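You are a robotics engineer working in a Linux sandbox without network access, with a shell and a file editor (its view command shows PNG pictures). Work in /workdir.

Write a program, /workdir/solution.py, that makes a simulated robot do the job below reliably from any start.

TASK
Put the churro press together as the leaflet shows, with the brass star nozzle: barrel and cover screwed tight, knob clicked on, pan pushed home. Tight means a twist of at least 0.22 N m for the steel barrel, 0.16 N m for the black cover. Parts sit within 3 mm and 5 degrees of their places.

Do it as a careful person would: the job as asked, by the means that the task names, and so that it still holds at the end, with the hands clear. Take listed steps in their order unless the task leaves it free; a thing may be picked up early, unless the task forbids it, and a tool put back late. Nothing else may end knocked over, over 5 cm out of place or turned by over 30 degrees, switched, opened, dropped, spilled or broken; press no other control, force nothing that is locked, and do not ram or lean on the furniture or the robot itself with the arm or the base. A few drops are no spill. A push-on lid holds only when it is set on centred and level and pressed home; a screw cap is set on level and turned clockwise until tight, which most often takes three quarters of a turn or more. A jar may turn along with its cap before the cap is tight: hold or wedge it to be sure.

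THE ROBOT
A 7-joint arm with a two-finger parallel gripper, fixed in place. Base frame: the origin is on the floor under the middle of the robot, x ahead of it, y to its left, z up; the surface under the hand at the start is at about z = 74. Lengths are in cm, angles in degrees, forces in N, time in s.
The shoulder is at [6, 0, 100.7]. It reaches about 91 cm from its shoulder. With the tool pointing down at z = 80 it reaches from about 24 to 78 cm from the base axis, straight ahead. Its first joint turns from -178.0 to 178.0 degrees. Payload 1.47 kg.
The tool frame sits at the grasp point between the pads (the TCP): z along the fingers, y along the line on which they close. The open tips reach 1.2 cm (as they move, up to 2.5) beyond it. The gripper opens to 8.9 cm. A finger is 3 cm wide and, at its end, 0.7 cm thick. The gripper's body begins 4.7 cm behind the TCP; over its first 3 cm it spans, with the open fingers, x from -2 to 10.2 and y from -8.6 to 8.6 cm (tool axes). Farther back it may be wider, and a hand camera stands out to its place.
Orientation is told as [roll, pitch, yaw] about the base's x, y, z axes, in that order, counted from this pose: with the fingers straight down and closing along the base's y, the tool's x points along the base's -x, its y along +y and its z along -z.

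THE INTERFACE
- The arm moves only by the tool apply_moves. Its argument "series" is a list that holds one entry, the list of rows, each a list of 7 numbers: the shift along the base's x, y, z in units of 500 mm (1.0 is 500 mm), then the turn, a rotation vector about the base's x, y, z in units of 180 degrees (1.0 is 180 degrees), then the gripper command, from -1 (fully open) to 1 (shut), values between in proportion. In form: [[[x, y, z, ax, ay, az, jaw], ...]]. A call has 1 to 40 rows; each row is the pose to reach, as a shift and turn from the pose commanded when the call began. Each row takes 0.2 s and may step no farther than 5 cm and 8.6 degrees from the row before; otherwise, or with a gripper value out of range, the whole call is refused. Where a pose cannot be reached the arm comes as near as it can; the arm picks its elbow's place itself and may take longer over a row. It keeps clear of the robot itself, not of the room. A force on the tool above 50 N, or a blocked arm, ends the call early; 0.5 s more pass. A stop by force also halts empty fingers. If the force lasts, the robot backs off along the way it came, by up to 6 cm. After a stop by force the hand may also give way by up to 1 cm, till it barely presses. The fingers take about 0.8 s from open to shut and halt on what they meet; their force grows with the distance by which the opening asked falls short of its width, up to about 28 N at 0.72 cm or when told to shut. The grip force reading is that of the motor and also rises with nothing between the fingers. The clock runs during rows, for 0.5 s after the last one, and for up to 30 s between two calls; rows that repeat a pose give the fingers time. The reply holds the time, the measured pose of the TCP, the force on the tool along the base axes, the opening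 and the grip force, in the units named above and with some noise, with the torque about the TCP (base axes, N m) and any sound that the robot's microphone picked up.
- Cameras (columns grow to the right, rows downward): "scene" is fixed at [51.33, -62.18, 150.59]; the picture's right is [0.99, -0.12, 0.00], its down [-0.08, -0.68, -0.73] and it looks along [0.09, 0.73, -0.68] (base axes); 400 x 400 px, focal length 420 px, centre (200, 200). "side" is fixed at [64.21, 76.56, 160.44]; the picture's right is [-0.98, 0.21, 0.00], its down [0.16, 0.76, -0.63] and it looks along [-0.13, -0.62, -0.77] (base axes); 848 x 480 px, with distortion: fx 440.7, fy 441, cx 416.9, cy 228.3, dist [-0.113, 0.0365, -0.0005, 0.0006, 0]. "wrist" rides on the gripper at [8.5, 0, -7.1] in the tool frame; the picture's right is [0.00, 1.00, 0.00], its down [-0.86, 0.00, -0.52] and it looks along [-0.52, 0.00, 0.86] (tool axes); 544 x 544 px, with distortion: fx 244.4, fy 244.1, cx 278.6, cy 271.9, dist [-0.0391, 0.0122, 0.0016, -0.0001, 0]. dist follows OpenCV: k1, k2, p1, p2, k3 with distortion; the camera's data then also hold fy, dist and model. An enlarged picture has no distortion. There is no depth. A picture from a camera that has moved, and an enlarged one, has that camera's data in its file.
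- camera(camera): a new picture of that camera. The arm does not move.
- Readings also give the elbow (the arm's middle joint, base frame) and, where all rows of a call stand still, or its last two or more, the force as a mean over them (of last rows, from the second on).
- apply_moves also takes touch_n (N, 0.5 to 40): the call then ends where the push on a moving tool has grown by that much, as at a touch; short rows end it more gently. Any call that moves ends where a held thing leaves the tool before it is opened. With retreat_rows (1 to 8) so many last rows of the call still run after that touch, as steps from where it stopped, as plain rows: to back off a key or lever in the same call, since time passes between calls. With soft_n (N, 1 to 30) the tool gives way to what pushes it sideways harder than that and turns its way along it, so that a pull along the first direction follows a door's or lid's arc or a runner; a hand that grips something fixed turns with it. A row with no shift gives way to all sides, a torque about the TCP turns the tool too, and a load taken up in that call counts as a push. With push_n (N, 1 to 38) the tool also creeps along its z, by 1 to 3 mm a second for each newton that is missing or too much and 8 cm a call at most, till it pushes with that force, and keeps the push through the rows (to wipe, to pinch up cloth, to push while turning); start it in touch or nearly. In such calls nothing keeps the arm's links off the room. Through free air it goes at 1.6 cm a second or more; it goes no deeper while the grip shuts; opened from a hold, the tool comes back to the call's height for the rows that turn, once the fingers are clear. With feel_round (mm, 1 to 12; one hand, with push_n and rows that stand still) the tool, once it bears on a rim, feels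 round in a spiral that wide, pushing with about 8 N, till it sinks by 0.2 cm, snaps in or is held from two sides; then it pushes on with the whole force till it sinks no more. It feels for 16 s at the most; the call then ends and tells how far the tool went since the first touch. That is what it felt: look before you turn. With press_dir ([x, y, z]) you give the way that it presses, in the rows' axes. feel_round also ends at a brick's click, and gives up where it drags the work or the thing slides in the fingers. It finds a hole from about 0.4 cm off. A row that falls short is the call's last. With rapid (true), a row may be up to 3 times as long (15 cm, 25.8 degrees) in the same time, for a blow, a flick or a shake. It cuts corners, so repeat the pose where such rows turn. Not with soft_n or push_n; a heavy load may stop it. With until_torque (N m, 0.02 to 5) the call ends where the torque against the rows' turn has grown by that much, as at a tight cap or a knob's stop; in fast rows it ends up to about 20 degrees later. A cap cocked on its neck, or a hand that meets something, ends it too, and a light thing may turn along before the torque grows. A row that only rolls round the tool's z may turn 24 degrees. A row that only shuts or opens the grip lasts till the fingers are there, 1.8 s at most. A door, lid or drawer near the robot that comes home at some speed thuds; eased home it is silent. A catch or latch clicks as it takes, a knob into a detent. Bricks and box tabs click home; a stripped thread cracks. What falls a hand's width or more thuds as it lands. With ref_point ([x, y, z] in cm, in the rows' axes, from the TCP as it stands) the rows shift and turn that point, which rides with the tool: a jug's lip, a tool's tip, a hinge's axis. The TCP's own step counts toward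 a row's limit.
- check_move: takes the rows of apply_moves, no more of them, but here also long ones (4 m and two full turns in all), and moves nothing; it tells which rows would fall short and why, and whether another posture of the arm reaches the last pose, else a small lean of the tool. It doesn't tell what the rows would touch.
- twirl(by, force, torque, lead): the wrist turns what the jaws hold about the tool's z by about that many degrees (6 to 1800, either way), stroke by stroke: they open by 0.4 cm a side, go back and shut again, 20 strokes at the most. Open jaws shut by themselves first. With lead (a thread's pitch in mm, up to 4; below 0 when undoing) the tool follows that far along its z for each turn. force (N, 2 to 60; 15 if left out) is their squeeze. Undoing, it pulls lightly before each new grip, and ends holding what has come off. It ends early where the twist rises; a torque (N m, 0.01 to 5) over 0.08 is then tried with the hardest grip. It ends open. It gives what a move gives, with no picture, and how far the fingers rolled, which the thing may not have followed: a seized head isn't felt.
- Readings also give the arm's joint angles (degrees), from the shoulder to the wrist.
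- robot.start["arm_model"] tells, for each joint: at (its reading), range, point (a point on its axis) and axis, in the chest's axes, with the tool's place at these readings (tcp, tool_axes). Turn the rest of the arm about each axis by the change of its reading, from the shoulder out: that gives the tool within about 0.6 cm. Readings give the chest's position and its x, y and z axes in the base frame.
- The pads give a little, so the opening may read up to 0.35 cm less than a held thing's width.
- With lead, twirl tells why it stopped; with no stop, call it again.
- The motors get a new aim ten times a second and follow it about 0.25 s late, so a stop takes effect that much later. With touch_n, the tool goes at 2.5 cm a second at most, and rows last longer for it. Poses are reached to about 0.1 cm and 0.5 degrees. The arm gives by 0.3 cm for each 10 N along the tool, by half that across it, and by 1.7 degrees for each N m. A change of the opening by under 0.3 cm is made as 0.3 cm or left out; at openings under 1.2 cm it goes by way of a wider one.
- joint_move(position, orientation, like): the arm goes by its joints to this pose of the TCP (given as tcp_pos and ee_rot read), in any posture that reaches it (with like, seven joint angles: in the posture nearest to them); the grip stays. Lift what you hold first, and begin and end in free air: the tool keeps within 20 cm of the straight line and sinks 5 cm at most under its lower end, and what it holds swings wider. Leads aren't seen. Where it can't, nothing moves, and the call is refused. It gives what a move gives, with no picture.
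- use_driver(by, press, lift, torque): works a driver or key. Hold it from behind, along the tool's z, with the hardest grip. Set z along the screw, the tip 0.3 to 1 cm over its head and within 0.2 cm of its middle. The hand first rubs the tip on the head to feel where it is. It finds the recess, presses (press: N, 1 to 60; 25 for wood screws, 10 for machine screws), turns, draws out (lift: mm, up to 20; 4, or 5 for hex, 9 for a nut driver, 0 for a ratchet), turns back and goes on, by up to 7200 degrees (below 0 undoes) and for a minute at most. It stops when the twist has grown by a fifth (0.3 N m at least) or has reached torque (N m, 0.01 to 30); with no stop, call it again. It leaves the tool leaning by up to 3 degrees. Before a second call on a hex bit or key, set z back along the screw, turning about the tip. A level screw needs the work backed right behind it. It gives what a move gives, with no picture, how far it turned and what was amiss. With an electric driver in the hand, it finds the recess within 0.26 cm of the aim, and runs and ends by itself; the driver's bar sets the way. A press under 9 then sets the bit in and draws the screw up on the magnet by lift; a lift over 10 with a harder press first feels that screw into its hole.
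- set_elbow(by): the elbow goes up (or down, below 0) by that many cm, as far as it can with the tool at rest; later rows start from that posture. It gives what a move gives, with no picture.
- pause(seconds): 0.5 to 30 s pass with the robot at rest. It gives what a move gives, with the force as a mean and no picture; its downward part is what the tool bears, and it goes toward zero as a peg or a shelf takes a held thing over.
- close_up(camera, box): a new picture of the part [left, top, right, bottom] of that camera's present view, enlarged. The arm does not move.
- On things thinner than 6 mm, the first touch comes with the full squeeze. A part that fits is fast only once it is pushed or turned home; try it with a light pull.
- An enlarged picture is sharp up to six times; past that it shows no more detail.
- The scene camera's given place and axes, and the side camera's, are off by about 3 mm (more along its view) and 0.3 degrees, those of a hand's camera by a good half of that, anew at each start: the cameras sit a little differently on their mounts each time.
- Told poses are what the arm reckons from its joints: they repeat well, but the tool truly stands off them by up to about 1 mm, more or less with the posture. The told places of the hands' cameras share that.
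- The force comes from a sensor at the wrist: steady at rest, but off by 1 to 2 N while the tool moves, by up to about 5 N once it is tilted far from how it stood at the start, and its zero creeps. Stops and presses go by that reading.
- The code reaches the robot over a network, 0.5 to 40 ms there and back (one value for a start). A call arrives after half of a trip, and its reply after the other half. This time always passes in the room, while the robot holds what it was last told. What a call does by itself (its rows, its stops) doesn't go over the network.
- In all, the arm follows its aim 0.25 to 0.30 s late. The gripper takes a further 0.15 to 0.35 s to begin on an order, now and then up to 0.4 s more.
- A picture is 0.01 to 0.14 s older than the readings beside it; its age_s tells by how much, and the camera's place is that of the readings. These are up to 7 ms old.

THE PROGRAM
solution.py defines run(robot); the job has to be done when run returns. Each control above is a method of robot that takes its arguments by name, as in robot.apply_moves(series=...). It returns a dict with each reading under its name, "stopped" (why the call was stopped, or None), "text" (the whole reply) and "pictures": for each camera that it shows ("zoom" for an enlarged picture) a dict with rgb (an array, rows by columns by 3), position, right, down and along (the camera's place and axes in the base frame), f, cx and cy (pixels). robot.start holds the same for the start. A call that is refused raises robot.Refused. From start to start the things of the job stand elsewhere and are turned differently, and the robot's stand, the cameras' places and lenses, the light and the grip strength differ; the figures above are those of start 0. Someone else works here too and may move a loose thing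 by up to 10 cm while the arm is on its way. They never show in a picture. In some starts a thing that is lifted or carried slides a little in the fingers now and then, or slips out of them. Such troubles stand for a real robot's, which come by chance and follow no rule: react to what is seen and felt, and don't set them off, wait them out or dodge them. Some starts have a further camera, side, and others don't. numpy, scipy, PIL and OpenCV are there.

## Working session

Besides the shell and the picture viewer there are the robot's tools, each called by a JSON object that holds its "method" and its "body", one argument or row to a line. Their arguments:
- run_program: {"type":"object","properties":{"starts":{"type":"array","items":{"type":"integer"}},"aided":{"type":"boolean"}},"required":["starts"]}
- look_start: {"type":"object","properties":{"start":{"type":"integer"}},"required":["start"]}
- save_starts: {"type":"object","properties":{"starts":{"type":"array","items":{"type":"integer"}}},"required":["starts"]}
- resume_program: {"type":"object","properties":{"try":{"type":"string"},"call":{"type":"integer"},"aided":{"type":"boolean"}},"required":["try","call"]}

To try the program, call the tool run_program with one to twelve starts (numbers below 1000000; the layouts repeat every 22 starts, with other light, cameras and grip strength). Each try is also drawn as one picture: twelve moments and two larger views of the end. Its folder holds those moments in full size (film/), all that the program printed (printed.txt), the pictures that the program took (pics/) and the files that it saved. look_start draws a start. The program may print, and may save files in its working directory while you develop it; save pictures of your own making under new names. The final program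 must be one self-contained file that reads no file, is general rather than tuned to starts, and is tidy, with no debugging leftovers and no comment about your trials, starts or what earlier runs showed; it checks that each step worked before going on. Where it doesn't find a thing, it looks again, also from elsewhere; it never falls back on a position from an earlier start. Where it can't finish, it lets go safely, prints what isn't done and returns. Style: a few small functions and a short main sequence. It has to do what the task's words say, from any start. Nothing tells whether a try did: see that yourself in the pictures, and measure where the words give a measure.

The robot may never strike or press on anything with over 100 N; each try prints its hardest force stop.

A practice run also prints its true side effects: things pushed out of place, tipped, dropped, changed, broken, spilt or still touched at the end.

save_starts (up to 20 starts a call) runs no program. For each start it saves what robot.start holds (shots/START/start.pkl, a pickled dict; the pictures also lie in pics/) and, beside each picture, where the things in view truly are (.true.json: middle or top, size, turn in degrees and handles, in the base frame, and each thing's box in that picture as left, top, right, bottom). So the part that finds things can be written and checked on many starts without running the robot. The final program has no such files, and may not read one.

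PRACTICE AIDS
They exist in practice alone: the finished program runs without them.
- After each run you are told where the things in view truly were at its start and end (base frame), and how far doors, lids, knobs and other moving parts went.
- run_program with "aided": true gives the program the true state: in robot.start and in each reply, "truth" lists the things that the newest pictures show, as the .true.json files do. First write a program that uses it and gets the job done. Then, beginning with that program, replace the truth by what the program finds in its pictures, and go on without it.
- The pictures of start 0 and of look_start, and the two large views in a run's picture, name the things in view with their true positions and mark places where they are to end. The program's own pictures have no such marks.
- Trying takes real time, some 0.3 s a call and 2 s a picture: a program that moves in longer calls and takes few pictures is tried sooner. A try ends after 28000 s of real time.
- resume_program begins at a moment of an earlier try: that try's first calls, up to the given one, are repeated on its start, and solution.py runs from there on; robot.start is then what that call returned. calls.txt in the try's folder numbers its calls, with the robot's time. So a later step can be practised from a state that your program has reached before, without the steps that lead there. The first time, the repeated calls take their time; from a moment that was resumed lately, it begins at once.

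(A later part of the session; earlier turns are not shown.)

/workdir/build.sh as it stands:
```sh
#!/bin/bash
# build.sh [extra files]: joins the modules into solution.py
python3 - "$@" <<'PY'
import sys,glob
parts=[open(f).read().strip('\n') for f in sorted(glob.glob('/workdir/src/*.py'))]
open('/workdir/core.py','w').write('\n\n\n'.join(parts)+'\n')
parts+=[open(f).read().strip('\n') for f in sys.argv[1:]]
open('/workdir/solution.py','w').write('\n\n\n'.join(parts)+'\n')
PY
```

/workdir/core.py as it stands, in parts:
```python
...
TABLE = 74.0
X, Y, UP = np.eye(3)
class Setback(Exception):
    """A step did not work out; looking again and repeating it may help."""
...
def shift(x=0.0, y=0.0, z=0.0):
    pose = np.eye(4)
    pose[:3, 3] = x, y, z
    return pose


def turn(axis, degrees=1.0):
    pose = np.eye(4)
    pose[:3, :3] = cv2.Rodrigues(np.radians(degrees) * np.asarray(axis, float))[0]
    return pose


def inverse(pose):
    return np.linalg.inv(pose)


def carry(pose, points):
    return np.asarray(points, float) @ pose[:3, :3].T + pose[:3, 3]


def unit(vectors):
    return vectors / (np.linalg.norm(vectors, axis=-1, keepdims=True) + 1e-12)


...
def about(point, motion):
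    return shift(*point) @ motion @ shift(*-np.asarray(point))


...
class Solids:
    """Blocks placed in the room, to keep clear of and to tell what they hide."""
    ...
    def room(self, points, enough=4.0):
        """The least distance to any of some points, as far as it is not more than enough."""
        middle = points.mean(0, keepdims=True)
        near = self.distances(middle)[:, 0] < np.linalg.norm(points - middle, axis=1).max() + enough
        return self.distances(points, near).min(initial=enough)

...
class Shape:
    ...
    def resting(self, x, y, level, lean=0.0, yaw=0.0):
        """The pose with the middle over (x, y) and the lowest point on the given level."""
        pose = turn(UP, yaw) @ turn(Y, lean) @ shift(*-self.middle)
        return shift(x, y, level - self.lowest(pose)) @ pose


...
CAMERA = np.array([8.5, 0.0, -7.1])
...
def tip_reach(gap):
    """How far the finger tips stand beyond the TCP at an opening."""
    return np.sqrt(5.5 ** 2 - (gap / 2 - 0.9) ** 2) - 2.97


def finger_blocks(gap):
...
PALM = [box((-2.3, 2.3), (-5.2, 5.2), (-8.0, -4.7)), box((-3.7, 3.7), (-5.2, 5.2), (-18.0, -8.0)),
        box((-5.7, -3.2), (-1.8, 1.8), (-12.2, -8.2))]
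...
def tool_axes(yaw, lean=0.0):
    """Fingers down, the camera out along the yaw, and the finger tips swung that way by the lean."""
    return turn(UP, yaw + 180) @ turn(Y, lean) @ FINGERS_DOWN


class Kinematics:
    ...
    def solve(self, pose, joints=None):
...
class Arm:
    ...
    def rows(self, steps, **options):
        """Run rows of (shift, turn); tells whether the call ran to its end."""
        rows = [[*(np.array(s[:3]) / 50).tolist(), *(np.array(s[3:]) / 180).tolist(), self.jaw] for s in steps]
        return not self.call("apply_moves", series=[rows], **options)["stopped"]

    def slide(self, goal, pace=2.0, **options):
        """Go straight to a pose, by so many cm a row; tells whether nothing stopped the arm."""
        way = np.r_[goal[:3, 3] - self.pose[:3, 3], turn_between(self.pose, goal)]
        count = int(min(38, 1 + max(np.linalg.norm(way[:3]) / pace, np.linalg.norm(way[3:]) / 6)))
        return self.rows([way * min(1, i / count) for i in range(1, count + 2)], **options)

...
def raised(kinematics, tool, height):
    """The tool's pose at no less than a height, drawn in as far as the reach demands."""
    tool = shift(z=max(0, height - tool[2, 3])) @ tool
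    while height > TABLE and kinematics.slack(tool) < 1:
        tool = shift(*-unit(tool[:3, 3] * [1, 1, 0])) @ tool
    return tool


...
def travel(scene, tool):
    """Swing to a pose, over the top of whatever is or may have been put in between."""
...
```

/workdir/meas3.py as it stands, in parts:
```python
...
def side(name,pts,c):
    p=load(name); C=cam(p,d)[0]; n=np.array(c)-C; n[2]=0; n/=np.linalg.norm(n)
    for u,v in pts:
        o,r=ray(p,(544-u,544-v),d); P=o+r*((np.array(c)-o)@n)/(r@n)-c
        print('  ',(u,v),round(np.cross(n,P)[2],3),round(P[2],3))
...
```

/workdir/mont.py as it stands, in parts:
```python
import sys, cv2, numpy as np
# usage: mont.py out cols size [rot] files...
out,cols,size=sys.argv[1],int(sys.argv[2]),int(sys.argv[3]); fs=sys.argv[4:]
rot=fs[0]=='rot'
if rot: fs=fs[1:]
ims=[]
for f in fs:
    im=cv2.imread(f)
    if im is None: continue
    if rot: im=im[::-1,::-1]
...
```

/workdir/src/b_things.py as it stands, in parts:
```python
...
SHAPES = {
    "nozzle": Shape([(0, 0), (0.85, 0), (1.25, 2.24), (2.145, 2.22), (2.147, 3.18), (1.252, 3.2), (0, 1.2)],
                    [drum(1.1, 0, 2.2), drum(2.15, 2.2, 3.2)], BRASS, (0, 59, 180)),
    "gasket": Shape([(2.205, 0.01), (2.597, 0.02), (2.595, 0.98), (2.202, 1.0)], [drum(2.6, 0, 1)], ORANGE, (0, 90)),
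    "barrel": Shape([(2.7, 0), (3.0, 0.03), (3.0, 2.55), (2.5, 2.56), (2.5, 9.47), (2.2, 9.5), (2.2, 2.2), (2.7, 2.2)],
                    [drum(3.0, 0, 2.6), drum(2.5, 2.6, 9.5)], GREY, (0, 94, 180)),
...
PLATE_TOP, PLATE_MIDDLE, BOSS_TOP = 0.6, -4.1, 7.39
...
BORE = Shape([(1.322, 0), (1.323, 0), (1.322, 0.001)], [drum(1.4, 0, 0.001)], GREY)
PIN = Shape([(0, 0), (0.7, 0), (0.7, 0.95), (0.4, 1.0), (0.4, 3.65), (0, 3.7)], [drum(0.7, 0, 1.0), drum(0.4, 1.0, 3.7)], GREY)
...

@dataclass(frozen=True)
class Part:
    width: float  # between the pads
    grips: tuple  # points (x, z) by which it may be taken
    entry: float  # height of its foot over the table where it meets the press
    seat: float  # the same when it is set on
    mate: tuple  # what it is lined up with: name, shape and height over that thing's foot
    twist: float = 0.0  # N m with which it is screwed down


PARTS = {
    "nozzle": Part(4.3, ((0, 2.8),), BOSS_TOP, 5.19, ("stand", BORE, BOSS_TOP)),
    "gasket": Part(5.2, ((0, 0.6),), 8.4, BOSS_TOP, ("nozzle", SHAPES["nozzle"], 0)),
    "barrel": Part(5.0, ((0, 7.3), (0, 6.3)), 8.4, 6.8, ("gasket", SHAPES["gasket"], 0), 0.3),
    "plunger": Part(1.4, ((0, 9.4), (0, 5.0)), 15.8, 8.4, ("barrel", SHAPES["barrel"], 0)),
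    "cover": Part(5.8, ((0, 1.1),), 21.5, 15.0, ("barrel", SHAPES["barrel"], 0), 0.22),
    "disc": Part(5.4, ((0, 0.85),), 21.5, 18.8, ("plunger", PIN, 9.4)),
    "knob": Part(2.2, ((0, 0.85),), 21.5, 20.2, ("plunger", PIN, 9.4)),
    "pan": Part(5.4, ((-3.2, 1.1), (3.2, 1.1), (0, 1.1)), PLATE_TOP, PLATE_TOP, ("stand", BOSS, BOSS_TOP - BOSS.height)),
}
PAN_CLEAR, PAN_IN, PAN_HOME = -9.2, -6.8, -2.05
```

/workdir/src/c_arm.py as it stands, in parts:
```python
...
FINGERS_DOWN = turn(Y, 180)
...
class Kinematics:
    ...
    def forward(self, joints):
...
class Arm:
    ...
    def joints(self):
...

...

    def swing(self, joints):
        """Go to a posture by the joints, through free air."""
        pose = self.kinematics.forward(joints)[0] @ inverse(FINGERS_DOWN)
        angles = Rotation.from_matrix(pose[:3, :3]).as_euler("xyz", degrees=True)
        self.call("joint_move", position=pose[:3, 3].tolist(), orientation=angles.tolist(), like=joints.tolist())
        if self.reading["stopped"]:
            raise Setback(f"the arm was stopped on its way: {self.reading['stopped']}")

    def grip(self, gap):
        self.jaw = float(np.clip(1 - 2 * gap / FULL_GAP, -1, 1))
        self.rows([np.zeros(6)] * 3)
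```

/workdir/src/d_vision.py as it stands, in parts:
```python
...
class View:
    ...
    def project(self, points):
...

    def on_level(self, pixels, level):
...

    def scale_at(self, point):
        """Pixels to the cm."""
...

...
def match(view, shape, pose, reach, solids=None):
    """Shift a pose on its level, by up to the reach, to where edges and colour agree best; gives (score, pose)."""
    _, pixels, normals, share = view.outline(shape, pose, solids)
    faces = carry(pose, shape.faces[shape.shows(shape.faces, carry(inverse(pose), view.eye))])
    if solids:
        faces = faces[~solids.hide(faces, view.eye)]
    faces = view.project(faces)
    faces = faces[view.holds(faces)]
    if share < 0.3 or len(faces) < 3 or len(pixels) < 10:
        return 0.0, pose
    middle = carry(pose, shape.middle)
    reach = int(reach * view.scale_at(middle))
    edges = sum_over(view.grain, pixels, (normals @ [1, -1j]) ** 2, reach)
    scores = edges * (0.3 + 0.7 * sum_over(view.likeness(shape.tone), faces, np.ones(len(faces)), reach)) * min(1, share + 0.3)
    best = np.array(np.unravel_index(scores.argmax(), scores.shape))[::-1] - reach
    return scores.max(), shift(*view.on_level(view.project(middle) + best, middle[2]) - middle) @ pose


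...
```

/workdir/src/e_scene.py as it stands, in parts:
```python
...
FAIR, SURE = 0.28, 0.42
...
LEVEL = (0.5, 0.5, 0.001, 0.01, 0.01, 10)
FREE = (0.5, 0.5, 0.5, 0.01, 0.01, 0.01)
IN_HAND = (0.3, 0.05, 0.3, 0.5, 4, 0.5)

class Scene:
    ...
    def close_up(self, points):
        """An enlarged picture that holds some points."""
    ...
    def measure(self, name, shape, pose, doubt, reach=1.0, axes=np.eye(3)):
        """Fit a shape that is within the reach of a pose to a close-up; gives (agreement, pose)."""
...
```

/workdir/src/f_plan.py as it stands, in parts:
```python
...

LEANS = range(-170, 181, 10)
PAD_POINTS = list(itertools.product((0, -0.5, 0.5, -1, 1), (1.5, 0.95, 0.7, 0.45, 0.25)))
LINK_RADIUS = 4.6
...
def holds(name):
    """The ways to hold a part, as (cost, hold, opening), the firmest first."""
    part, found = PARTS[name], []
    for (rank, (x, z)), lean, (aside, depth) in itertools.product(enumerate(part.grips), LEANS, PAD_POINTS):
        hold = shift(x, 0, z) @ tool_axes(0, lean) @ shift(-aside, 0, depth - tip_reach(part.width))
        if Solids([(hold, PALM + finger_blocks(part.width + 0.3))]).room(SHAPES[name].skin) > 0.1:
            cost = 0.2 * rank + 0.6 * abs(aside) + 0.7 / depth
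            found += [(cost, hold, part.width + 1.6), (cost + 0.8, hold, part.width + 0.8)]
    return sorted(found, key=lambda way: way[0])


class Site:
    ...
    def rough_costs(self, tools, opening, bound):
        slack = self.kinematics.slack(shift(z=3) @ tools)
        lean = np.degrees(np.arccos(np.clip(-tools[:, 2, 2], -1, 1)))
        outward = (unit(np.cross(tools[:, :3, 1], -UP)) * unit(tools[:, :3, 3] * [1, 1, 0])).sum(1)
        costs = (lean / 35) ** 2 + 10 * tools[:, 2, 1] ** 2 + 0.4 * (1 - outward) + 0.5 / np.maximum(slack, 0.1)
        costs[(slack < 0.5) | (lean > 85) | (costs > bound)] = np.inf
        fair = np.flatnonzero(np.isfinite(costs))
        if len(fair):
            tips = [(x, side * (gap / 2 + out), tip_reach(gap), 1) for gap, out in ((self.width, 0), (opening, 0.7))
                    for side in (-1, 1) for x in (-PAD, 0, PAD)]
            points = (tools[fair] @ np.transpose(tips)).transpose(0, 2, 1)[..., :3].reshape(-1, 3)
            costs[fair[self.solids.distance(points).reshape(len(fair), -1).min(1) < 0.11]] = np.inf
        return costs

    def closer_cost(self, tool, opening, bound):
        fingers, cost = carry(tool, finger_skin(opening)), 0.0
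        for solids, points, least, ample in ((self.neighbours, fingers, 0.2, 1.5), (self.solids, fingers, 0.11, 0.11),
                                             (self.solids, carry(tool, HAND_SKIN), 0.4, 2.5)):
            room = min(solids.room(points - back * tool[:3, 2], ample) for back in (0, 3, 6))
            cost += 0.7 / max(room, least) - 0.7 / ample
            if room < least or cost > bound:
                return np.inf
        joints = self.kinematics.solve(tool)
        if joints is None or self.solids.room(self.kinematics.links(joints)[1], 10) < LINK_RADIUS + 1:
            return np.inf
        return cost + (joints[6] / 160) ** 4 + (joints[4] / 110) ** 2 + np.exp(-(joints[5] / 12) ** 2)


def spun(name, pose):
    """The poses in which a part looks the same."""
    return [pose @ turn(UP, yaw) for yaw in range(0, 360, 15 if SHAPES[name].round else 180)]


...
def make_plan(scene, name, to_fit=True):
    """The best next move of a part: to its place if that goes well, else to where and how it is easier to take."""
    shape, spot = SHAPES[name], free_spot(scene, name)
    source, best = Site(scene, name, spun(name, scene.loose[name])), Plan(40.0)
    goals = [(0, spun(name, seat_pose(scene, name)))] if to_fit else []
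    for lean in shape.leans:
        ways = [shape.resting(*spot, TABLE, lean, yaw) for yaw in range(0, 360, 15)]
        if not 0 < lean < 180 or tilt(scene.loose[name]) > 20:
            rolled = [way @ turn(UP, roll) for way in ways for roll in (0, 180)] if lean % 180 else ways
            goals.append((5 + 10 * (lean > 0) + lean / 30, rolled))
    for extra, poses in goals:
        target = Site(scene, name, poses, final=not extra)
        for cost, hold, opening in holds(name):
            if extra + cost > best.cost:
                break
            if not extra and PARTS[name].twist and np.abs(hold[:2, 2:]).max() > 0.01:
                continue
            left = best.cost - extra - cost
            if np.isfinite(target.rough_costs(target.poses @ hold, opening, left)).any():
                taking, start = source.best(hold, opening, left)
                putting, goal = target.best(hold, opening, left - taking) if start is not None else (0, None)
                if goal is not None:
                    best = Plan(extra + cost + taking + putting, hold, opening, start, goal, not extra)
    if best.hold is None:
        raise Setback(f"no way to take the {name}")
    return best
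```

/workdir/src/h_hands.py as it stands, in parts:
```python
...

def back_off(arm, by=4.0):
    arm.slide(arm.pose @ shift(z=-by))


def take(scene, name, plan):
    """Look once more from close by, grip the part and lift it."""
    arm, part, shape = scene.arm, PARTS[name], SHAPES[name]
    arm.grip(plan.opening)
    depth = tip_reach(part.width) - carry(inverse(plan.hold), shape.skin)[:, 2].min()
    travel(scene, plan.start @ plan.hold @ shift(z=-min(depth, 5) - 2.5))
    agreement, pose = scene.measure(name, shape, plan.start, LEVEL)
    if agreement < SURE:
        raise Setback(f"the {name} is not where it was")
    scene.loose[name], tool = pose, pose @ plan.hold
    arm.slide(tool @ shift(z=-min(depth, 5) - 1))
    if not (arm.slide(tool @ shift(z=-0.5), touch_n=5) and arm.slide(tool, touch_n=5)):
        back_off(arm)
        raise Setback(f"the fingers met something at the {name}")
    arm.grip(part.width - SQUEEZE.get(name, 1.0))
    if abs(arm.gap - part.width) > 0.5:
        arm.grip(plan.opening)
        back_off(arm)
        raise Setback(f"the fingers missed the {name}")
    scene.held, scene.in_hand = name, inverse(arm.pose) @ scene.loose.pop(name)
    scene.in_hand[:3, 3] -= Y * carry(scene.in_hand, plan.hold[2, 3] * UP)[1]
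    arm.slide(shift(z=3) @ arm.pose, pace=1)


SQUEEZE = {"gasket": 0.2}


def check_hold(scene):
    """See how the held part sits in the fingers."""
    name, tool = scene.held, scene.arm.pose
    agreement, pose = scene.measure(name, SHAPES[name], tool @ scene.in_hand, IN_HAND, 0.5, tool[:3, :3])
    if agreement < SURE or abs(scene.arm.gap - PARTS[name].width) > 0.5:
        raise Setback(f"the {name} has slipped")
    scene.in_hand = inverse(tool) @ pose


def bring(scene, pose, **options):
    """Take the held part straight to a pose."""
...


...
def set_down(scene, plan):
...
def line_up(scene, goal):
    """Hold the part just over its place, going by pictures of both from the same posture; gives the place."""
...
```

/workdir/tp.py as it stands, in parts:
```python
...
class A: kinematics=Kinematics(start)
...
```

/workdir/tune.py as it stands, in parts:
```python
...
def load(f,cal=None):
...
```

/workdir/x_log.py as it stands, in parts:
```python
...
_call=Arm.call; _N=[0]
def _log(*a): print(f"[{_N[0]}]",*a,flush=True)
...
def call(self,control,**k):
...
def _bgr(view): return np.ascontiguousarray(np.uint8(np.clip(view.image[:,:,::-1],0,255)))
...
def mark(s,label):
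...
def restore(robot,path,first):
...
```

```bash
cd /workdir && cat > ed.py <<'E'
def sub(f,a,b):
    f='/workdir/'+f; s=open(f).read(); assert s.count(a)==1,(f,a,s.count(a)); open(f,'w').write(s.replace(a,b))
def between(f,a,b,new):
    """replace from the start of a up to (not including) b; b None = end of file"""
    f='/workdir/'+f; s=open(f).read(); assert s.count(a)==1,(f,a,s.count(a)); i=s.index(a); j=len(s) if b is None else s.index(b,i+1)
    open(f,'w').write(s[:i]+new+s[j:])
E
python3 - <<'E'
from ed import *
between('src/b_things.py','@dataclass(frozen=True)\nclass Part',None,'''@dataclass(frozen=True)
class Part:
    width: float  # between the pads
    grips: tuple  # points by which it may be taken
    mate: tuple  # what it is lined up with: name, shape and height over that thing's foot
    entry: float  # height of its foot over the table where it meets the press
    seat: float  # the same where the fingers let go of it
    home: float  # the same in the end
    twist: float = 0.0  # N m with which it is screwed down
    leans: range = range(-170, 181, 10)  # of the tool against the part's axis
    rolls: tuple = (0,)  # by which the closing pads may tip it up


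PARTS = {
    "nozzle": Part(4.3, ((0, 0, 2.8),), ("stand", BORE, BOSS_TOP), BOSS_TOP, 5.19, 5.19),
    "gasket": Part(0.97, ((0, 2.1, 0.95), (0, -2.1, 0.95)), ("nozzle", SHAPES["nozzle"], 0), 8.4, 8.05, BOSS_TOP,
                   leans=(0,), rolls=(0, -8, 8, -16, 16)),
    "barrel": Part(5.0, ((0, 0, 7.3), (0, 0, 6.3)), ("gasket", SHAPES["gasket"], 0), 8.4, 6.8, 6.2, twist=0.3),
    "plunger": Part(1.4, ((0, 0, 9.4), (0, 0, 5.0)), ("barrel", SHAPES["barrel"], 0), 15.8, 8.4, 8.4),
    "cover": Part(5.8, ((0, 0, 1.1),), ("barrel", SHAPES["barrel"], 0), 21.5, 15.0, 14.6, twist=0.22),
    "disc": Part(5.4, ((0, 0, 0.85),), ("plunger", PIN, 9.4), 21.5, 18.8, 18.8),
    "knob": Part(2.2, ((0, 0, 0.85),), ("plunger", PIN, 9.4), 21.5, 20.2, 20.2),
    "pan": Part(5.4, ((-3.2, 0, 1.1), (3.2, 0, 1.1), (0, 0, 1.1)), ("stand", BORE, BOSS_TOP), *[PLATE_TOP] * 3, rolls=(0, -8, 8)),
}
PAN_CLEAR, PAN_IN, PAN_HOME = -9.2, -6.8, -2.05
''')
sub('src/f_plan.py','LEANS = range(-170, 181, 10)\n','')
between('src/f_plan.py','    part, found = PARTS[name], []','    return sorted(found','''    part, shape, found = PARTS[name], SHAPES[name], []
    surface = np.vstack([shape.faces, *(points for points, _ in shape.creases)])
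    for (rank, grip), lean, (aside, depth) in itertools.product(enumerate(part.grips), part.leans, PAD_POINTS):
        hold = shift(*grip) @ tool_axes(0, lean) @ shift(-aside, 0, depth - tip_reach(part.width))
        if Solids([(hold, PALM + finger_blocks(part.width + 0.3))]).room(surface) > 0.03:
            cost = 0.1 * rank + 0.6 * abs(aside) + 0.7 / depth
            found += [(cost, hold, part.width + 1.6), (cost + 0.8, hold, part.width + 0.8)]
''')
sub('src/f_plan.py','''def spun(name, pose):
    """The poses in which a part looks the same."""
    return [pose @ turn(UP, yaw) for yaw in range(0, 360, 15 if SHAPES[name].round else 180)]''','''def spun(name, pose, rolls=(0,)):
    """The poses in which a part looks the same, also tipped up over either side."""
    shape = SHAPES[name]
    tipped = [about((0, -np.sign(roll) * (shape.radius + shape.core[1]), 0), turn(X, roll)) for roll in rolls]
    return [pose @ turn(UP, yaw) @ tip for yaw in range(0, 360, 15 if shape.round else 180) for tip in tipped]''')
sub('src/f_plan.py','spun(name, scene.loose[name]))','spun(name, scene.loose[name], PARTS[name].rolls))')
sub('src/f_plan.py','10 * tools[:, 2, 1] ** 2','(tools[:, 2, 1] / 0.2) ** 2')
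between('src/h_hands.py','def back_off','def check_hold','''def back_off(arm, by=4.0):
    goal = arm.pose @ shift(z=-by)
    if not arm.slide(goal):
        arm.slide(goal)


def take(scene, name, plan):
    """Look once more from close by, grip the part and lift it."""
    arm, part, shape = scene.arm, PARTS[name], SHAPES[name]
    arm.grip(plan.opening)
    depth = min(tip_reach(part.width) - carry(inverse(plan.hold), shape.skin)[:, 2].min(), 5)
    travel(scene, plan.start @ plan.hold @ shift(z=-depth - 2.5))
    agreement, pose = scene.measure(name, shape, scene.loose[name], LEVEL)
    if agreement < SURE:
        raise Setback(f"the {name} is not where it was")
    tool = pose @ inverse(scene.loose[name]) @ plan.start @ plan.hold
    scene.loose[name] = pose
    arm.slide(tool @ shift(z=-depth - 0.7))
    if not (arm.slide(tool @ shift(z=-0.5), touch_n=5) and arm.slide(tool, touch_n=5)):
        back_off(arm)
        raise Setback(f"the fingers met something at the {name}")
    arm.grip(0)
    if abs(arm.gap - part.width) > 0.5:
        arm.grip(plan.opening)
        back_off(arm)
        raise Setback(f"the fingers missed the {name}")
    del scene.loose[name]
    scene.held, scene.in_hand = name, shift(*carry(inverse(arm.pose), tool[:3, 3]) * [1, 0, 1]) @ inverse(plan.hold)
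    arm.slide(shift(z=3) @ arm.pose, pace=1)


''')
sub('src/e_scene.py','IN_HAND = (0.3, 0.05, 0.3, 0.5, 4, 0.5)','IN_HAND = (0.3, 0.1, 0.3, 2, 4, 1)')
E
cat > x2.py <<'E'
def snap(sc,label,half=4,c=None):
    if c is None: c=sc.arm.pose[:3,3]+1.5*sc.arm.pose[:3,2]
    v=sc.close_up(c+half*np.array([X,-X,Y,-Y])); cv2.imwrite(f'p{_N[0]:03d}_{label}.jpg',_bgr(v))
def run(robot):
    sc=restore(robot,'/workdir/runs/016_start0/s010.pkl',0); arm=sc.arm; sc.held=None
    sc.fitted['gasket']=shift(66.05,9.94,81.39); sc.fitted['nozzle']=shift(66.05,9.94,79.19)
    sc.loose['barrel']=SHAPES['barrel'].resting(70.1,24.2,TABLE,94,-139)
    print(sc.loose.keys())
    name='barrel'
    p=make_plan(sc,name); take(sc,name,p); set_down(sc,p); mark(sc,'barrel stands')
    p=make_plan(sc,name); take(sc,name,p); goal=line_up(sc,p.goal)
    mark(sc,'lined up')
    bring(sc,shift(z=-1)@goal,pace=0.15,touch_n=4)
    _log('foot',(arm.pose@sc.in_hand)[:3,3]-[0,0,TABLE])
    arm.rows([np.zeros(6)]*3,push_n=8,feel_round=3)
    _log('foot',(arm.pose@sc.in_hand)[:3,3]-[0,0,TABLE])
    mark(sc,'barrel on')
E
./build.sh x_log.py x2.py; tail -1 runs/016_start0/calls.txt; head -1 runs/009_start0/printed.txt | cut -c1-100
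```

```text
82 135.2 s close_up
[6] {'gasket': array([76.94, 12.21, 73.98]), 'pan': array([55.31, -7.53, 74.  ]), 'knob': array([48.
```

{"method": "resume_program", "body": {
  "try": "runs/016_start0",
  "call": 81
}}

```text
start 0: the program crashed; ended at 162 s after 13 calls; force stops 0; side effects: ch barrel is still touched; picture: runs/017_start0/film.png
truly, at the start (base frame, cm): brass star nozzle middle [55.3, 50.2, 75.6], turned 137.0 degrees; orange gasket middle [76.7, 12.5, 74.5], turned 154.0 degrees; white plunger middle [59.1, -27.2, 80.5], turned -50.0 degrees; wooden palm disc middle [55.0, 19.8, 74.7], turned 4.0 degrees; steel drip pan middle [55.4, -7.2, 74.9], turned -111.0 degrees; steel barrel middle [70.1, 24.2, 76.8], turned -139.0 degrees; black cover middle [68.2, -5.4, 74.8], turned -55.0 degrees; red knob middle [48.1, 19.0, 75.1], turned -101.0 degrees; plain steel nozzle middle [58.0, 28.2, 76.0], turned -90.0 degrees; nozzle block middle [58.0, 32.0, 75.3], turned -90.0 degrees
truly, at the end (base frame, cm): brass star nozzle middle [66.0, 10.0, 80.8], turned 108.0 degrees; orange gasket middle [66.1, 10.0, 81.9], turned 152.0 degrees; white plunger middle [59.1, -27.2, 80.5], turned -50.0 degrees; wooden palm disc middle [55.0, 19.8, 74.7], turned 4.0 degrees; steel drip pan middle [55.4, -7.2, 74.9], turned -111.0 degrees; steel barrel middle [70.3, 24.3, 93.5], turned -137.0 degrees; black cover middle [68.2, -5.4, 74.8], turned -55.0 degrees; red knob middle [48.1, 19.0, 75.1], turned -101.0 degrees; plain steel nozzle middle [58.0, 28.2, 76.0], turned -90.0 degrees; nozzle block middle [58.0, 32.0, 75.3], turned -90.0 degrees; leaflet middle [94.1, 1.9, 87.3], turned -83.0 degrees
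[1] pause {'seconds': 0.5} [66.01  9.91 85.01] F [-0.4 -0.1  0. ] T [ 0.01 -0.06  0.  ] gap 3.97 0.0 
dict_keys(['pan', 'knob', 'cover', 'plunger', 'disc', 'nozzle block', 'barrel'])
[1] PLAN barrel cost 11.9 final False from [73.68 27.31 77.17] tilt 94 pick[lean 24 cam -139] put[lean 70 cam 45] goal [40. 32. 74.] tcp [-0.74  0.    7.57] open 6.6
[2] apply {} [66.01  9.91 85.01] F [-0.4  0.3 -0.2] T [-0.04 -0.05  0.  ] gap 6.56 0.0 
[6]   measure barrel  0.68 at [73.63 27.28 77.17] d [-0.   -0.08 -0.  ] turn [-0.    0.    0.73]
[8] apply {'touch_n': 5} [67.8  22.1  77.85] F [ 0.6  0.6 -0.3] T [-0.08  0.07  0.  ] gap 6.56 0.0 
[9] apply {'touch_n': 5} [67.9  22.17 77.38] F [ 0.5  0.4 -0.5] T [-0.04  0.05  0.  ] gap 6.56 0.0 
[10] apply {} [67.87 22.18 77.37] F [ 0.1  0.4 -0.6] T [-0.14  0.06 -0.01] gap 4.97 27.5 
Traceback (most recent call last):
  File "solution.py", line 1163, in run
    p=make_plan(sc,name); take(sc,name,p); set_down(sc,p); mark(sc,'barrel stands')
                                           ~~~~~~~~^^^^^^
  File "solution.py", line 1082, in set_down
    travel(scene, shift(z=3) @ plan.goal @ inverse(scene.in_hand))
    ~~~~~~^^^^^^^^^^^^^^^^^^^^^^^^^^^^^^^^^^^^^^^^^^^^^^^^^^^^^^^^
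  File "solution.py", line 990, in travel
    arm.swing(end)
    ~~~~~~~~~^^^^^
  File "solution.py", line 447, in swing
    self.call("joint_move", position=pose[:3, 3].tolist(), orientation=angles.tolist(), like=joints.tolist())
    ~~~~~~~~~^^^^^^^^^^^^^^^^^^^^^^^^^^^^^^^^^^^^^^^^^^^^^^^^^^^^^^^^^^^^^^^^^^^^^^^^^^^^^^^^^^^^^^^^^^^^^^^^
  File "solution.py", line 1115, in call
    r=_call(self,control,**k)
  File "solution.py", line 429, in call
    self.reading = self.ask(control, **arguments)
                   ~~~~~~~~^^^^^^^^^^^^^^^^^^^^^^
  File "solution.py", line 1112, in ask
    return _ask(self,control,**k)
  File "solution.py", line 426, in ask
    raise Setback(f"{control} was refused: {refusal}") from None
<run_path>.Setback: joint_move was refused: it found no way there; nothing moved
```

```bash
cd /workdir && python3 - <<'E'
from ed import *
between('src/c_arm.py','    def swing','    def grip','''    def swing(self, joints):
        """Go to a posture by the joints, through free air, in stages short enough to be foreseen."""
        stages = 1 + int((np.abs(joints - self.joints) / [70, 50, 50, 50, 50, 50, 120]).max())
        for stage in np.linspace(self.joints, joints, stages + 1)[1:]:
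            pose = self.kinematics.forward(stage)[0] @ inverse(FINGERS_DOWN)
            angles = Rotation.from_matrix(pose[:3, :3]).as_euler("xyz", degrees=True)
            self.call("joint_move", position=pose[:3, 3].tolist(), orientation=angles.tolist(), like=stage.tolist())
            if self.reading["stopped"]:
                raise Setback(f"the arm was stopped on its way: {self.reading['stopped']}")

''')
sub('x_log.py','''    r=_call(self,control,**k)
''','''    r=_call(self,control,**k)
    if control=='joint_move' and np.abs(np.array(k['like'])-r['joint angles']).max()>8: _log('POSTURE',np.array(k['like']),np.array(r['joint angles']))
''')
E
./build.sh x_log.py x2.py
```

```text
(no output)
```

{"method": "resume_program", "body": {
  "try": "runs/016_start0",
  "call": 81
}}

```text
start 0: the program crashed; ended at 178 s after 25 calls; force stops 0; side effects: none; picture: runs/018_start0/film.png
truly, at the start (base frame, cm): brass star nozzle middle [55.3, 50.2, 75.6], turned 137.0 degrees; orange gasket middle [76.7, 12.5, 74.5], turned 154.0 degrees; white plunger middle [59.1, -27.2, 80.5], turned -50.0 degrees; wooden palm disc middle [55.0, 19.8, 74.7], turned 4.0 degrees; steel drip pan middle [55.4, -7.2, 74.9], turned -111.0 degrees; steel barrel middle [70.1, 24.2, 76.8], turned -139.0 degrees; black cover middle [68.2, -5.4, 74.8], turned -55.0 degrees; red knob middle [48.1, 19.0, 75.1], turned -101.0 degrees; plain steel nozzle middle [58.0, 28.2, 76.0], turned -90.0 degrees; nozzle block middle [58.0, 32.0, 75.3], turned -90.0 degrees
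truly, at the end (base frame, cm): brass star nozzle middle [66.0, 10.0, 80.8], turned 108.0 degrees; orange gasket middle [66.1, 10.0, 81.9], turned 152.0 degrees; white plunger middle [59.1, -27.2, 80.5], turned -50.0 degrees; wooden palm disc middle [55.0, 19.8, 74.7], turned 4.0 degrees; steel drip pan middle [55.4, -7.2, 74.9], turned -111.0 degrees; steel barrel middle [39.9, 32.1, 78.7], turned -135.0 degrees; black cover middle [68.2, -5.4, 74.8], turned -55.0 degrees; red knob middle [48.1, 19.0, 75.1], turned -101.0 degrees; plain steel nozzle middle [58.0, 28.2, 76.0], turned -90.0 degrees; nozzle block middle [58.0, 32.0, 75.3], turned -90.0 degrees
 [ 0.   -0.03 -0.01] gap 6.56 0.0 
[7]   measure barrel  0.65 at [73.67 27.33 77.17] d [ 0.04 -0.03  0.  ] turn [ 0.   -0.    0.79]
[9] apply {'touch_n': 5} [67.84 22.11 77.88] F [ 0.2  0.5 -0.8] T [-0.03  0.   -0.01] gap 6.56 0.1 
[10] apply {'touch_n': 5} [67.98 22.28 77.36] F [ 0.4  0.7 -0.8] T [-0.06  0.03 -0.01] gap 6.56 0.1 
[11] apply {} [67.98 22.26 77.34] F [ 0.1 -0.4 -0.7] T [0.02 0.01 0.01] gap 4.97 27.6 
[18]   measure barrel held 0.67 at [39.97 31.88 76.76] d [-0.22  0.05 -0.02] turn [-0.11 -0.71 -0.08]
[19] apply {'touch_n': 4} [39.51 31.54 82.59] F [ 0.5  0.5 -3.5] T [ 0.07 -0.07  0.01] gap 4.97 27.8 
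[20] apply {'touch_n': 3} [39.44 31.6  81.75] F [ 0.1  0.1 -0.4] T [-0.02  0.01  0.  ] gap 4.97 27.8 stopped in row 8: TOUCH
[21] apply {} [39.44 31.61 81.74] F [ 0.4  0.3 -1.2] T [ 0.09 -0.09  0.01] gap 6.59 0.0 
[22] == barrel stands t 175.1
[22] PLAN barrel cost 0.5 final True from [40. 32. 74.] tilt 0 pick[lean 0 cam 45] put[lean 0 cam 15] goal [66.06  9.93 80.8 ] tcp [ 0.   -0.    8.09] open 6.6
[23] apply {} [35.34 27.4  83.84] F [ 0.1  0.5 -1.4] T [ 0.12 -0.13 -0.03] gap 6.59 0.0 
Traceback (most recent call last):
  File "solution.py", line 1167, in run
    p=make_plan(sc,name); take(sc,name,p); goal=line_up(sc,p.goal)
                          ~~~~^^^^^^^^^^^
  File "solution.py", line 1038, in take
    travel(scene, plan.start @ plan.hold @ shift(z=-depth - 2.5))
    ~~~~~~^^^^^^^^^^^^^^^^^^^^^^^^^^^^^^^^^^^^^^^^^^^^^^^^^^^^^^^
  File "solution.py", line 992, in travel
    arm.swing(end)
    ~~~~~~~~~^^^^^
  File "solution.py", line 449, in swing
    self.call("joint_move", position=pose[:3, 3].tolist(), orientation=angles.tolist(), like=stage.tolist())
    ~~~~~~~~~^^^^^^^^^^^^^^^^^^^^^^^^^^^^^^^^^^^^^^^^^^^^^^^^^^^^^^^^^^^^^^^^^^^^^^^^^^^^^^^^^^^^^^^^^^^^^^^
  File "solution.py", line 1117, in call
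    r=_call(self,control,**k)
  File "solution.py", line 429, in call
    self.reading = self.ask(control, **arguments)
                   ~~~~~~~~^^^^^^^^^^^^^^^^^^^^^^
  File "solution.py", line 1114, in ask
    return _ask(self,control,**k)
  File "solution.py", line 426, in ask
    raise Setback(f"{control} was refused: {refusal}") from None
<run_path>.Setback: joint_move was refused: it found no way there; nothing moved
```

View /workdir/runs/018_start0/film.png

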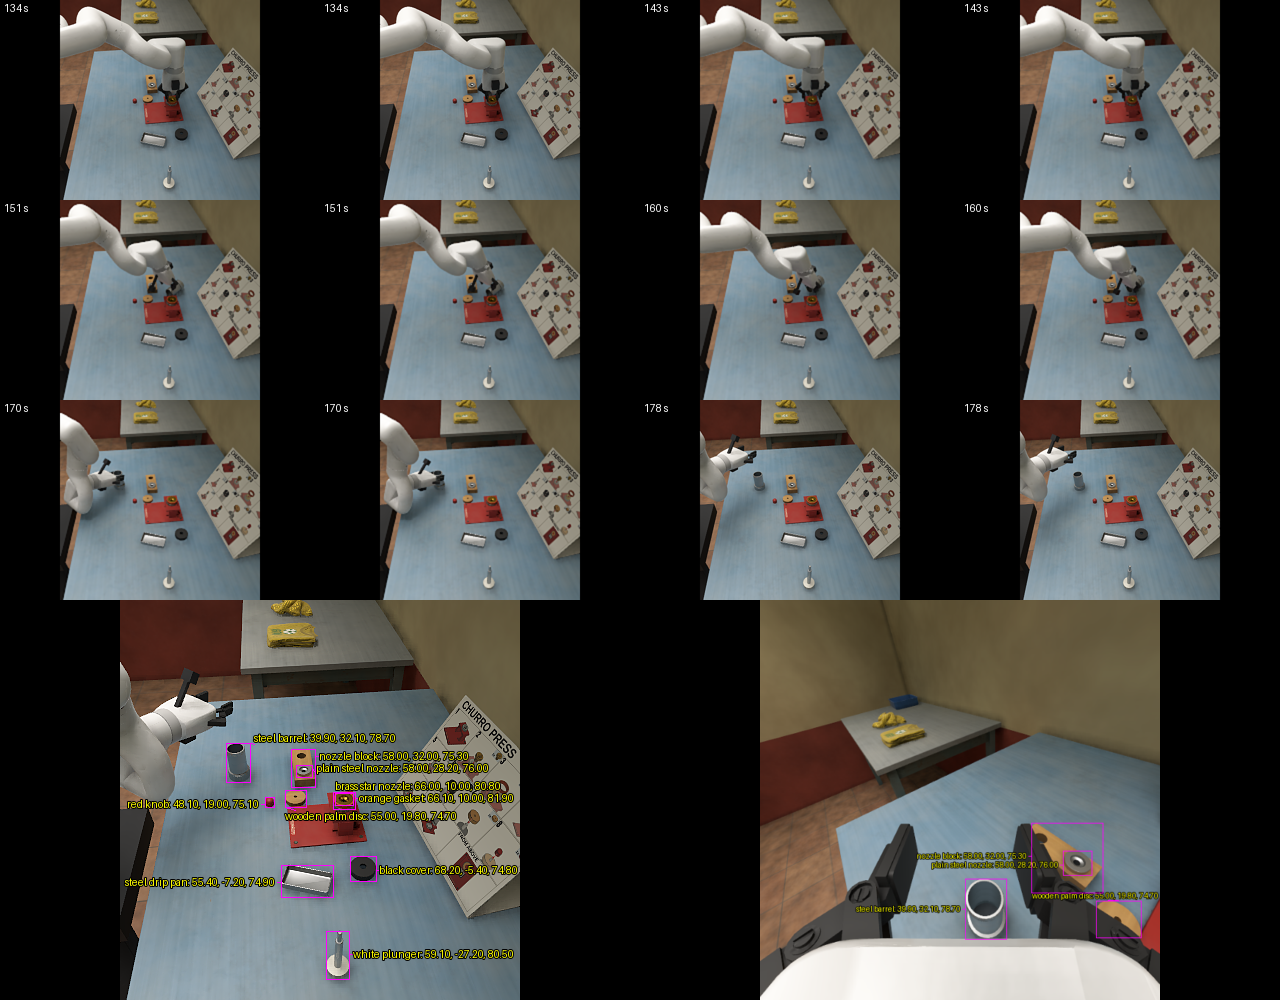

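```bash
cd /workdir && cat > t2.py <<'E'
from dev import *
from tp import A
st=pickle.load(open('runs/018_start0/s022.pkl','rb'))
K=A.kinematics
print(K.solve(st['pose']))
for h in (86,90,94,98): print(K.solve(raised(K,st['pose'],h)))
T=shift(40,32,74+8.09+7.5)@tool_axes(45); print(K.solve(T))
a=K.solve(raised(K,st['pose'],90)); b=K.solve(T)
for q in np.linspace(a,b,6): print(q,K.forward(q)[0][:3,3], K.forward(q)[1][5])
E
python3 t2.py; tail -5 runs/018_start0/calls.txt; python3 mont.py v/a.png 3 500 runs/018_start0/m*.jpg
```

```text
None
None
[ 41.839  20.995  -2.205 173.44   -5.418 -84.937  -0.383]
[ 45.341   4.444  -6.414 177.     -6.4   -71.978   0.567]
None
[ 43.245   4.379  -0.002 124.099  -0.005  51.518  -1.747]
[ 41.839  20.995  -2.205 173.44   -5.418 -84.937  -0.383] [35.34  27.36  90.002] [17.116  9.095 91.082]
[ 42.12   17.672  -1.765 163.572  -4.335 -57.646  -0.656] [39.555 30.904 85.274] [21.945 13.504 92.621]
[ 42.402  14.348  -1.324 153.703  -3.253 -30.355  -0.929] [42.418 33.11  82.731] [26.359 17.752 95.887]
[ 42.683  11.025  -0.883 143.835  -2.17   -3.064  -1.201] [43.558 34.004 82.579] [ 30.074  21.554 100.746]
[ 42.964   7.702  -0.442 133.967  -1.087  24.227  -1.474] [42.755 33.63  84.886] [ 32.842  24.646 106.974]
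[ 43.245   4.379  -0.002 124.099  -0.005  51.518  -1.747] [40.   32.   89.59] [ 34.469  26.795 114.272]
101 171.9 s apply_moves
102 173.5 s apply_moves
103 175.1 s apply_moves
104 176.3 s apply_moves
105 178.1 s joint_move
```

```bash
cd /workdir && python3 - <<'E'
from ed import *
sub('src/c_arm.py','[70, 50, 50, 50, 50, 50, 120]','[70, 30, 40, 30, 40, 40, 120]')
sub('src/f_plan.py','''        return cost + (joints[6] / 160) ** 4 + (joints[4] / 110) ** 2 + np.exp(-(joints[5] / 12) ** 2)''','''        return cost + ((joints[3:] / [148, 120, 110, 160]) ** [24, 2, 4, 4]).sum() + np.exp(-(joints[5] / 12) ** 2)''')
E
./build.sh x_log.py x2.py;  python3 tp.py | grep barrel
```

```text
   barrel cost 21.1 final False pick[lean 26 cam 72] put[lean 26 cam 0] goal [47.3 36.  77.2] tilt 94 tcp [-0.69  0.    5.9 ] open 6.6 2.1
   barrel cost 11.0 final False pick[lean 24 cam 0] put[lean 70 cam 30] goal [50. 34. 74.] tilt 0 tcp [-0.74  0.    6.57] open 6.6 1.3
   barrel cost 0.8 final True pick[lean 0 cam 30] put[lean 0 cam 15] goal [71.  15.  80.8] tilt 0 tcp [ 0.   -0.    8.09] open 6.6 0.0
   barrel cost 21.8 final False pick[lean 36 cam -8] put[lean 36 cam 45] goal [44.6 36.6 77.2] tilt 94 tcp [-1.03  0.    5.44] open 6.6 1.4
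   barrel cost 11.5 final False pick[lean 24 cam 45] put[lean 70 cam 45] goal [44. 38. 74.] tilt 0 tcp [-0.74  0.    6.57] open 6.6 2.0
   barrel cost 0.7 final True pick[lean 0 cam 45] put[lean 0 cam 15] goal [66.  20.  80.8] tilt 0 tcp [ 0.   -0.    8.09] open 6.6 0.0
   barrel cost 19.4 final False pick[lean 16 cam 62] put[lean 16 cam 15] goal [53.4 24.8 77.2] tilt 94 tcp [-0.74  0.    7.03] open 6.6 0.8
   barrel cost 11.3 final False pick[lean 24 cam 15] put[lean 70 cam 30] goal [54. 26. 74.] tilt 0 tcp [-0.74  0.    6.57] open 6.6 1.4
   barrel cost 0.7 final True pick[lean 0 cam 30] put[lean 0 cam -0] goal [66.   5.  80.8] tilt 0 tcp [ 0.   -0.    8.09] open 6.6 0.0
   barrel cost 14.2 final False pick[lean 37 cam -30] put[lean 60 cam 135] goal [42. 36. 74.] tilt 0 tcp [ 1.41 -0.    7.54] open 6.6 4.0
   barrel cost 0.8 final True pick[lean 0 cam 45] put[lean 0 cam 15] goal [71.  15.  80.8] tilt 0 tcp [ 0.   -0.    8.09] open 6.6 0.0
   barrel cost 10.4 final False pick[lean 44 cam 8] put[lean 50 cam -45] goal [48. 40. 74.] tilt 0 tcp [ 0.61 -0.    7.81] open 6.6 1.5
   barrel cost 0.7 final True pick[lean 0 cam 45] put[lean 0 cam 15] goal [66.  20.  80.8] tilt 0 tcp [ 0.   -0.    8.09] open 6.6 0.0
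   barrel cost 10.6 final False pick[lean 44 cam 11] put[lean 50 cam 135] goal [40. 44. 74.] tilt 0 tcp [ 0.61 -0.    7.81] open 6.6 2.0
   barrel cost 0.7 final True pick[lean 0 cam 45] put[lean 0 cam 15] goal [66.  10.  80.8] tilt 0 tcp [ 0.   -0.    8.09] open 6.6 0.0
```

View /workdir/v/a.png

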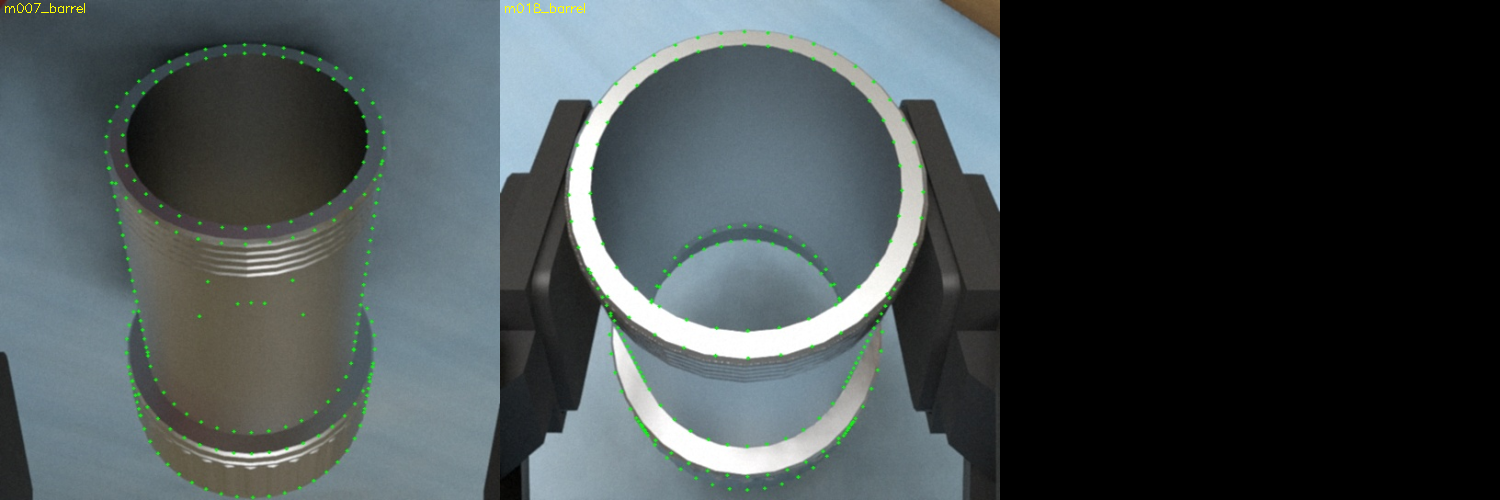

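{"method": "resume_program", "body": {
  "try": "runs/016_start0",
  "call": 81
}}

```text
start 0: the program crashed; ended at 167 s after 17 calls; force stops 0; side effects: ch barrel is still touched; picture: runs/019_start0/film.png
truly, at the start (base frame, cm): brass star nozzle middle [55.3, 50.2, 75.6], turned 137.0 degrees; orange gasket middle [76.7, 12.5, 74.5], turned 154.0 degrees; white plunger middle [59.1, -27.2, 80.5], turned -50.0 degrees; wooden palm disc middle [55.0, 19.8, 74.7], turned 4.0 degrees; steel drip pan middle [55.4, -7.2, 74.9], turned -111.0 degrees; steel barrel middle [70.1, 24.2, 76.8], turned -139.0 degrees; black cover middle [68.2, -5.4, 74.8], turned -55.0 degrees; red knob middle [48.1, 19.0, 75.1], turned -101.0 degrees; plain steel nozzle middle [58.0, 28.2, 76.0], turned -90.0 degrees; nozzle block middle [58.0, 32.0, 75.3], turned -90.0 degrees
truly, at the end (base frame, cm): brass star nozzle middle [66.0, 10.0, 80.8], turned 108.0 degrees; orange gasket middle [66.1, 10.0, 81.9], turned 152.0 degrees; white plunger middle [59.1, -27.2, 80.5], turned -50.0 degrees; wooden palm disc middle [55.0, 19.8, 74.7], turned 4.0 degrees; steel drip pan middle [55.4, -7.2, 74.9], turned -111.0 degrees; steel barrel middle [39.9, 32.0, 81.7], turned -45.0 degrees; black cover middle [68.2, -5.4, 74.8], turned -55.0 degrees; red knob middle [48.1, 19.0, 75.1], turned -101.0 degrees; plain steel nozzle middle [58.0, 28.2, 76.0], turned -90.0 degrees; nozzle block middle [58.0, 32.0, 75.3], turned -90.0 degrees
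[1] pause {'seconds': 0.5} [66.01  9.91 85.01] F [-0.4 -0.1  0. ] T [ 0.01 -0.06  0.  ] gap 3.97 0.0 
dict_keys(['pan', 'knob', 'cover', 'plunger', 'disc', 'nozzle block', 'barrel'])
[1] PLAN barrel cost 13.0 final False from [73.68 27.31 77.17] tilt 94 pick[lean 34 cam 41] put[lean 60 cam -45] goal [40. 32. 74.] tcp [ 0.94 -0.    7.26] open 6.6
[2] apply {} [66.01  9.91 85.01] F [-0.6  0.  -0.1] T [ 0.   -0.08  0.  ] gap 6.56 0.0 
[7]   measure barrel  0.60 at [73.78 27.16 77.17] d [ 0.12 -0.16  0.  ] turn [-0.    0.    0.19]
[9] apply {'touch_n': 5} [68.04 22.1  78.02] F [ 0.4  0.4 -0.9] T [ 0.    0.   -0.01] gap 6.56 0.0 
[10] apply {'touch_n': 5} [68.32 22.38 77.61] F [ 0.3  1.  -0.5] T [-0.1   0.01 -0.04] gap 6.56 0.1 
[11] apply {} [68.32 22.37 77.61] F [ 0.   0.3 -0.7] T [-0.05 -0.07 -0.06] gap 5.0 27.3 
[17]   measure barrel held 0.00 at [152.87 -79.09  57.23] d [  96.29   -0.75 -127.33] turn [0. 0. 0.]
Traceback (most recent call last):
  File "solution.py", line 1166, in run
    p=make_plan(sc,name); take(sc,name,p); set_down(sc,p); mark(sc,'barrel stands')
                                           ~~~~~~~~^^^^^^
  File "solution.py", line 1085, in set_down
    check_hold(scene)
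    ~~~~~~~~~~^^^^^^^
  File "solution.py", line 1063, in check_hold
    raise Setback(f"the {name} has slipped")
<run_path>.Setback: the barrel has slipped
```

```bash
cd /workdir && python3 - <<'E'
from ed import *
sub('src/d_vision.py','''    return scores.max(), shift(*view.on_level(view.project(middle) + best, middle[2]) - middle) @ pose
''','''    if unit(view.eye - middle)[2] < 0.4:
        return scores.max(), shift(*view.camera[:3, :2] @ best / view.scale_at(middle)) @ pose
    return scores.max(), shift(*view.on_level(view.project(middle) + best, middle[2]) - middle) @ pose
''')
sub('src/d_vision.py','"""Shift a pose on its level, by up to the reach, to where edges and colour agree best; gives (score, pose)."""','''"""Shift a pose, by up to the reach, to where edges and colour agree best; gives (score, pose).

    The shift is level, unless the camera looks almost level itself.
    """''')
sub('src/f_plan.py','''        costs[(slack < 0.5)''','''        costs += 5 * np.minimum(unit(CAMERA) @ tools[:, 2, :3].T - 0.3, 0) ** 2
        costs[(slack < 0.5)''')
E
./build.sh x_log.py x2.py
```

```text
(no output)
```

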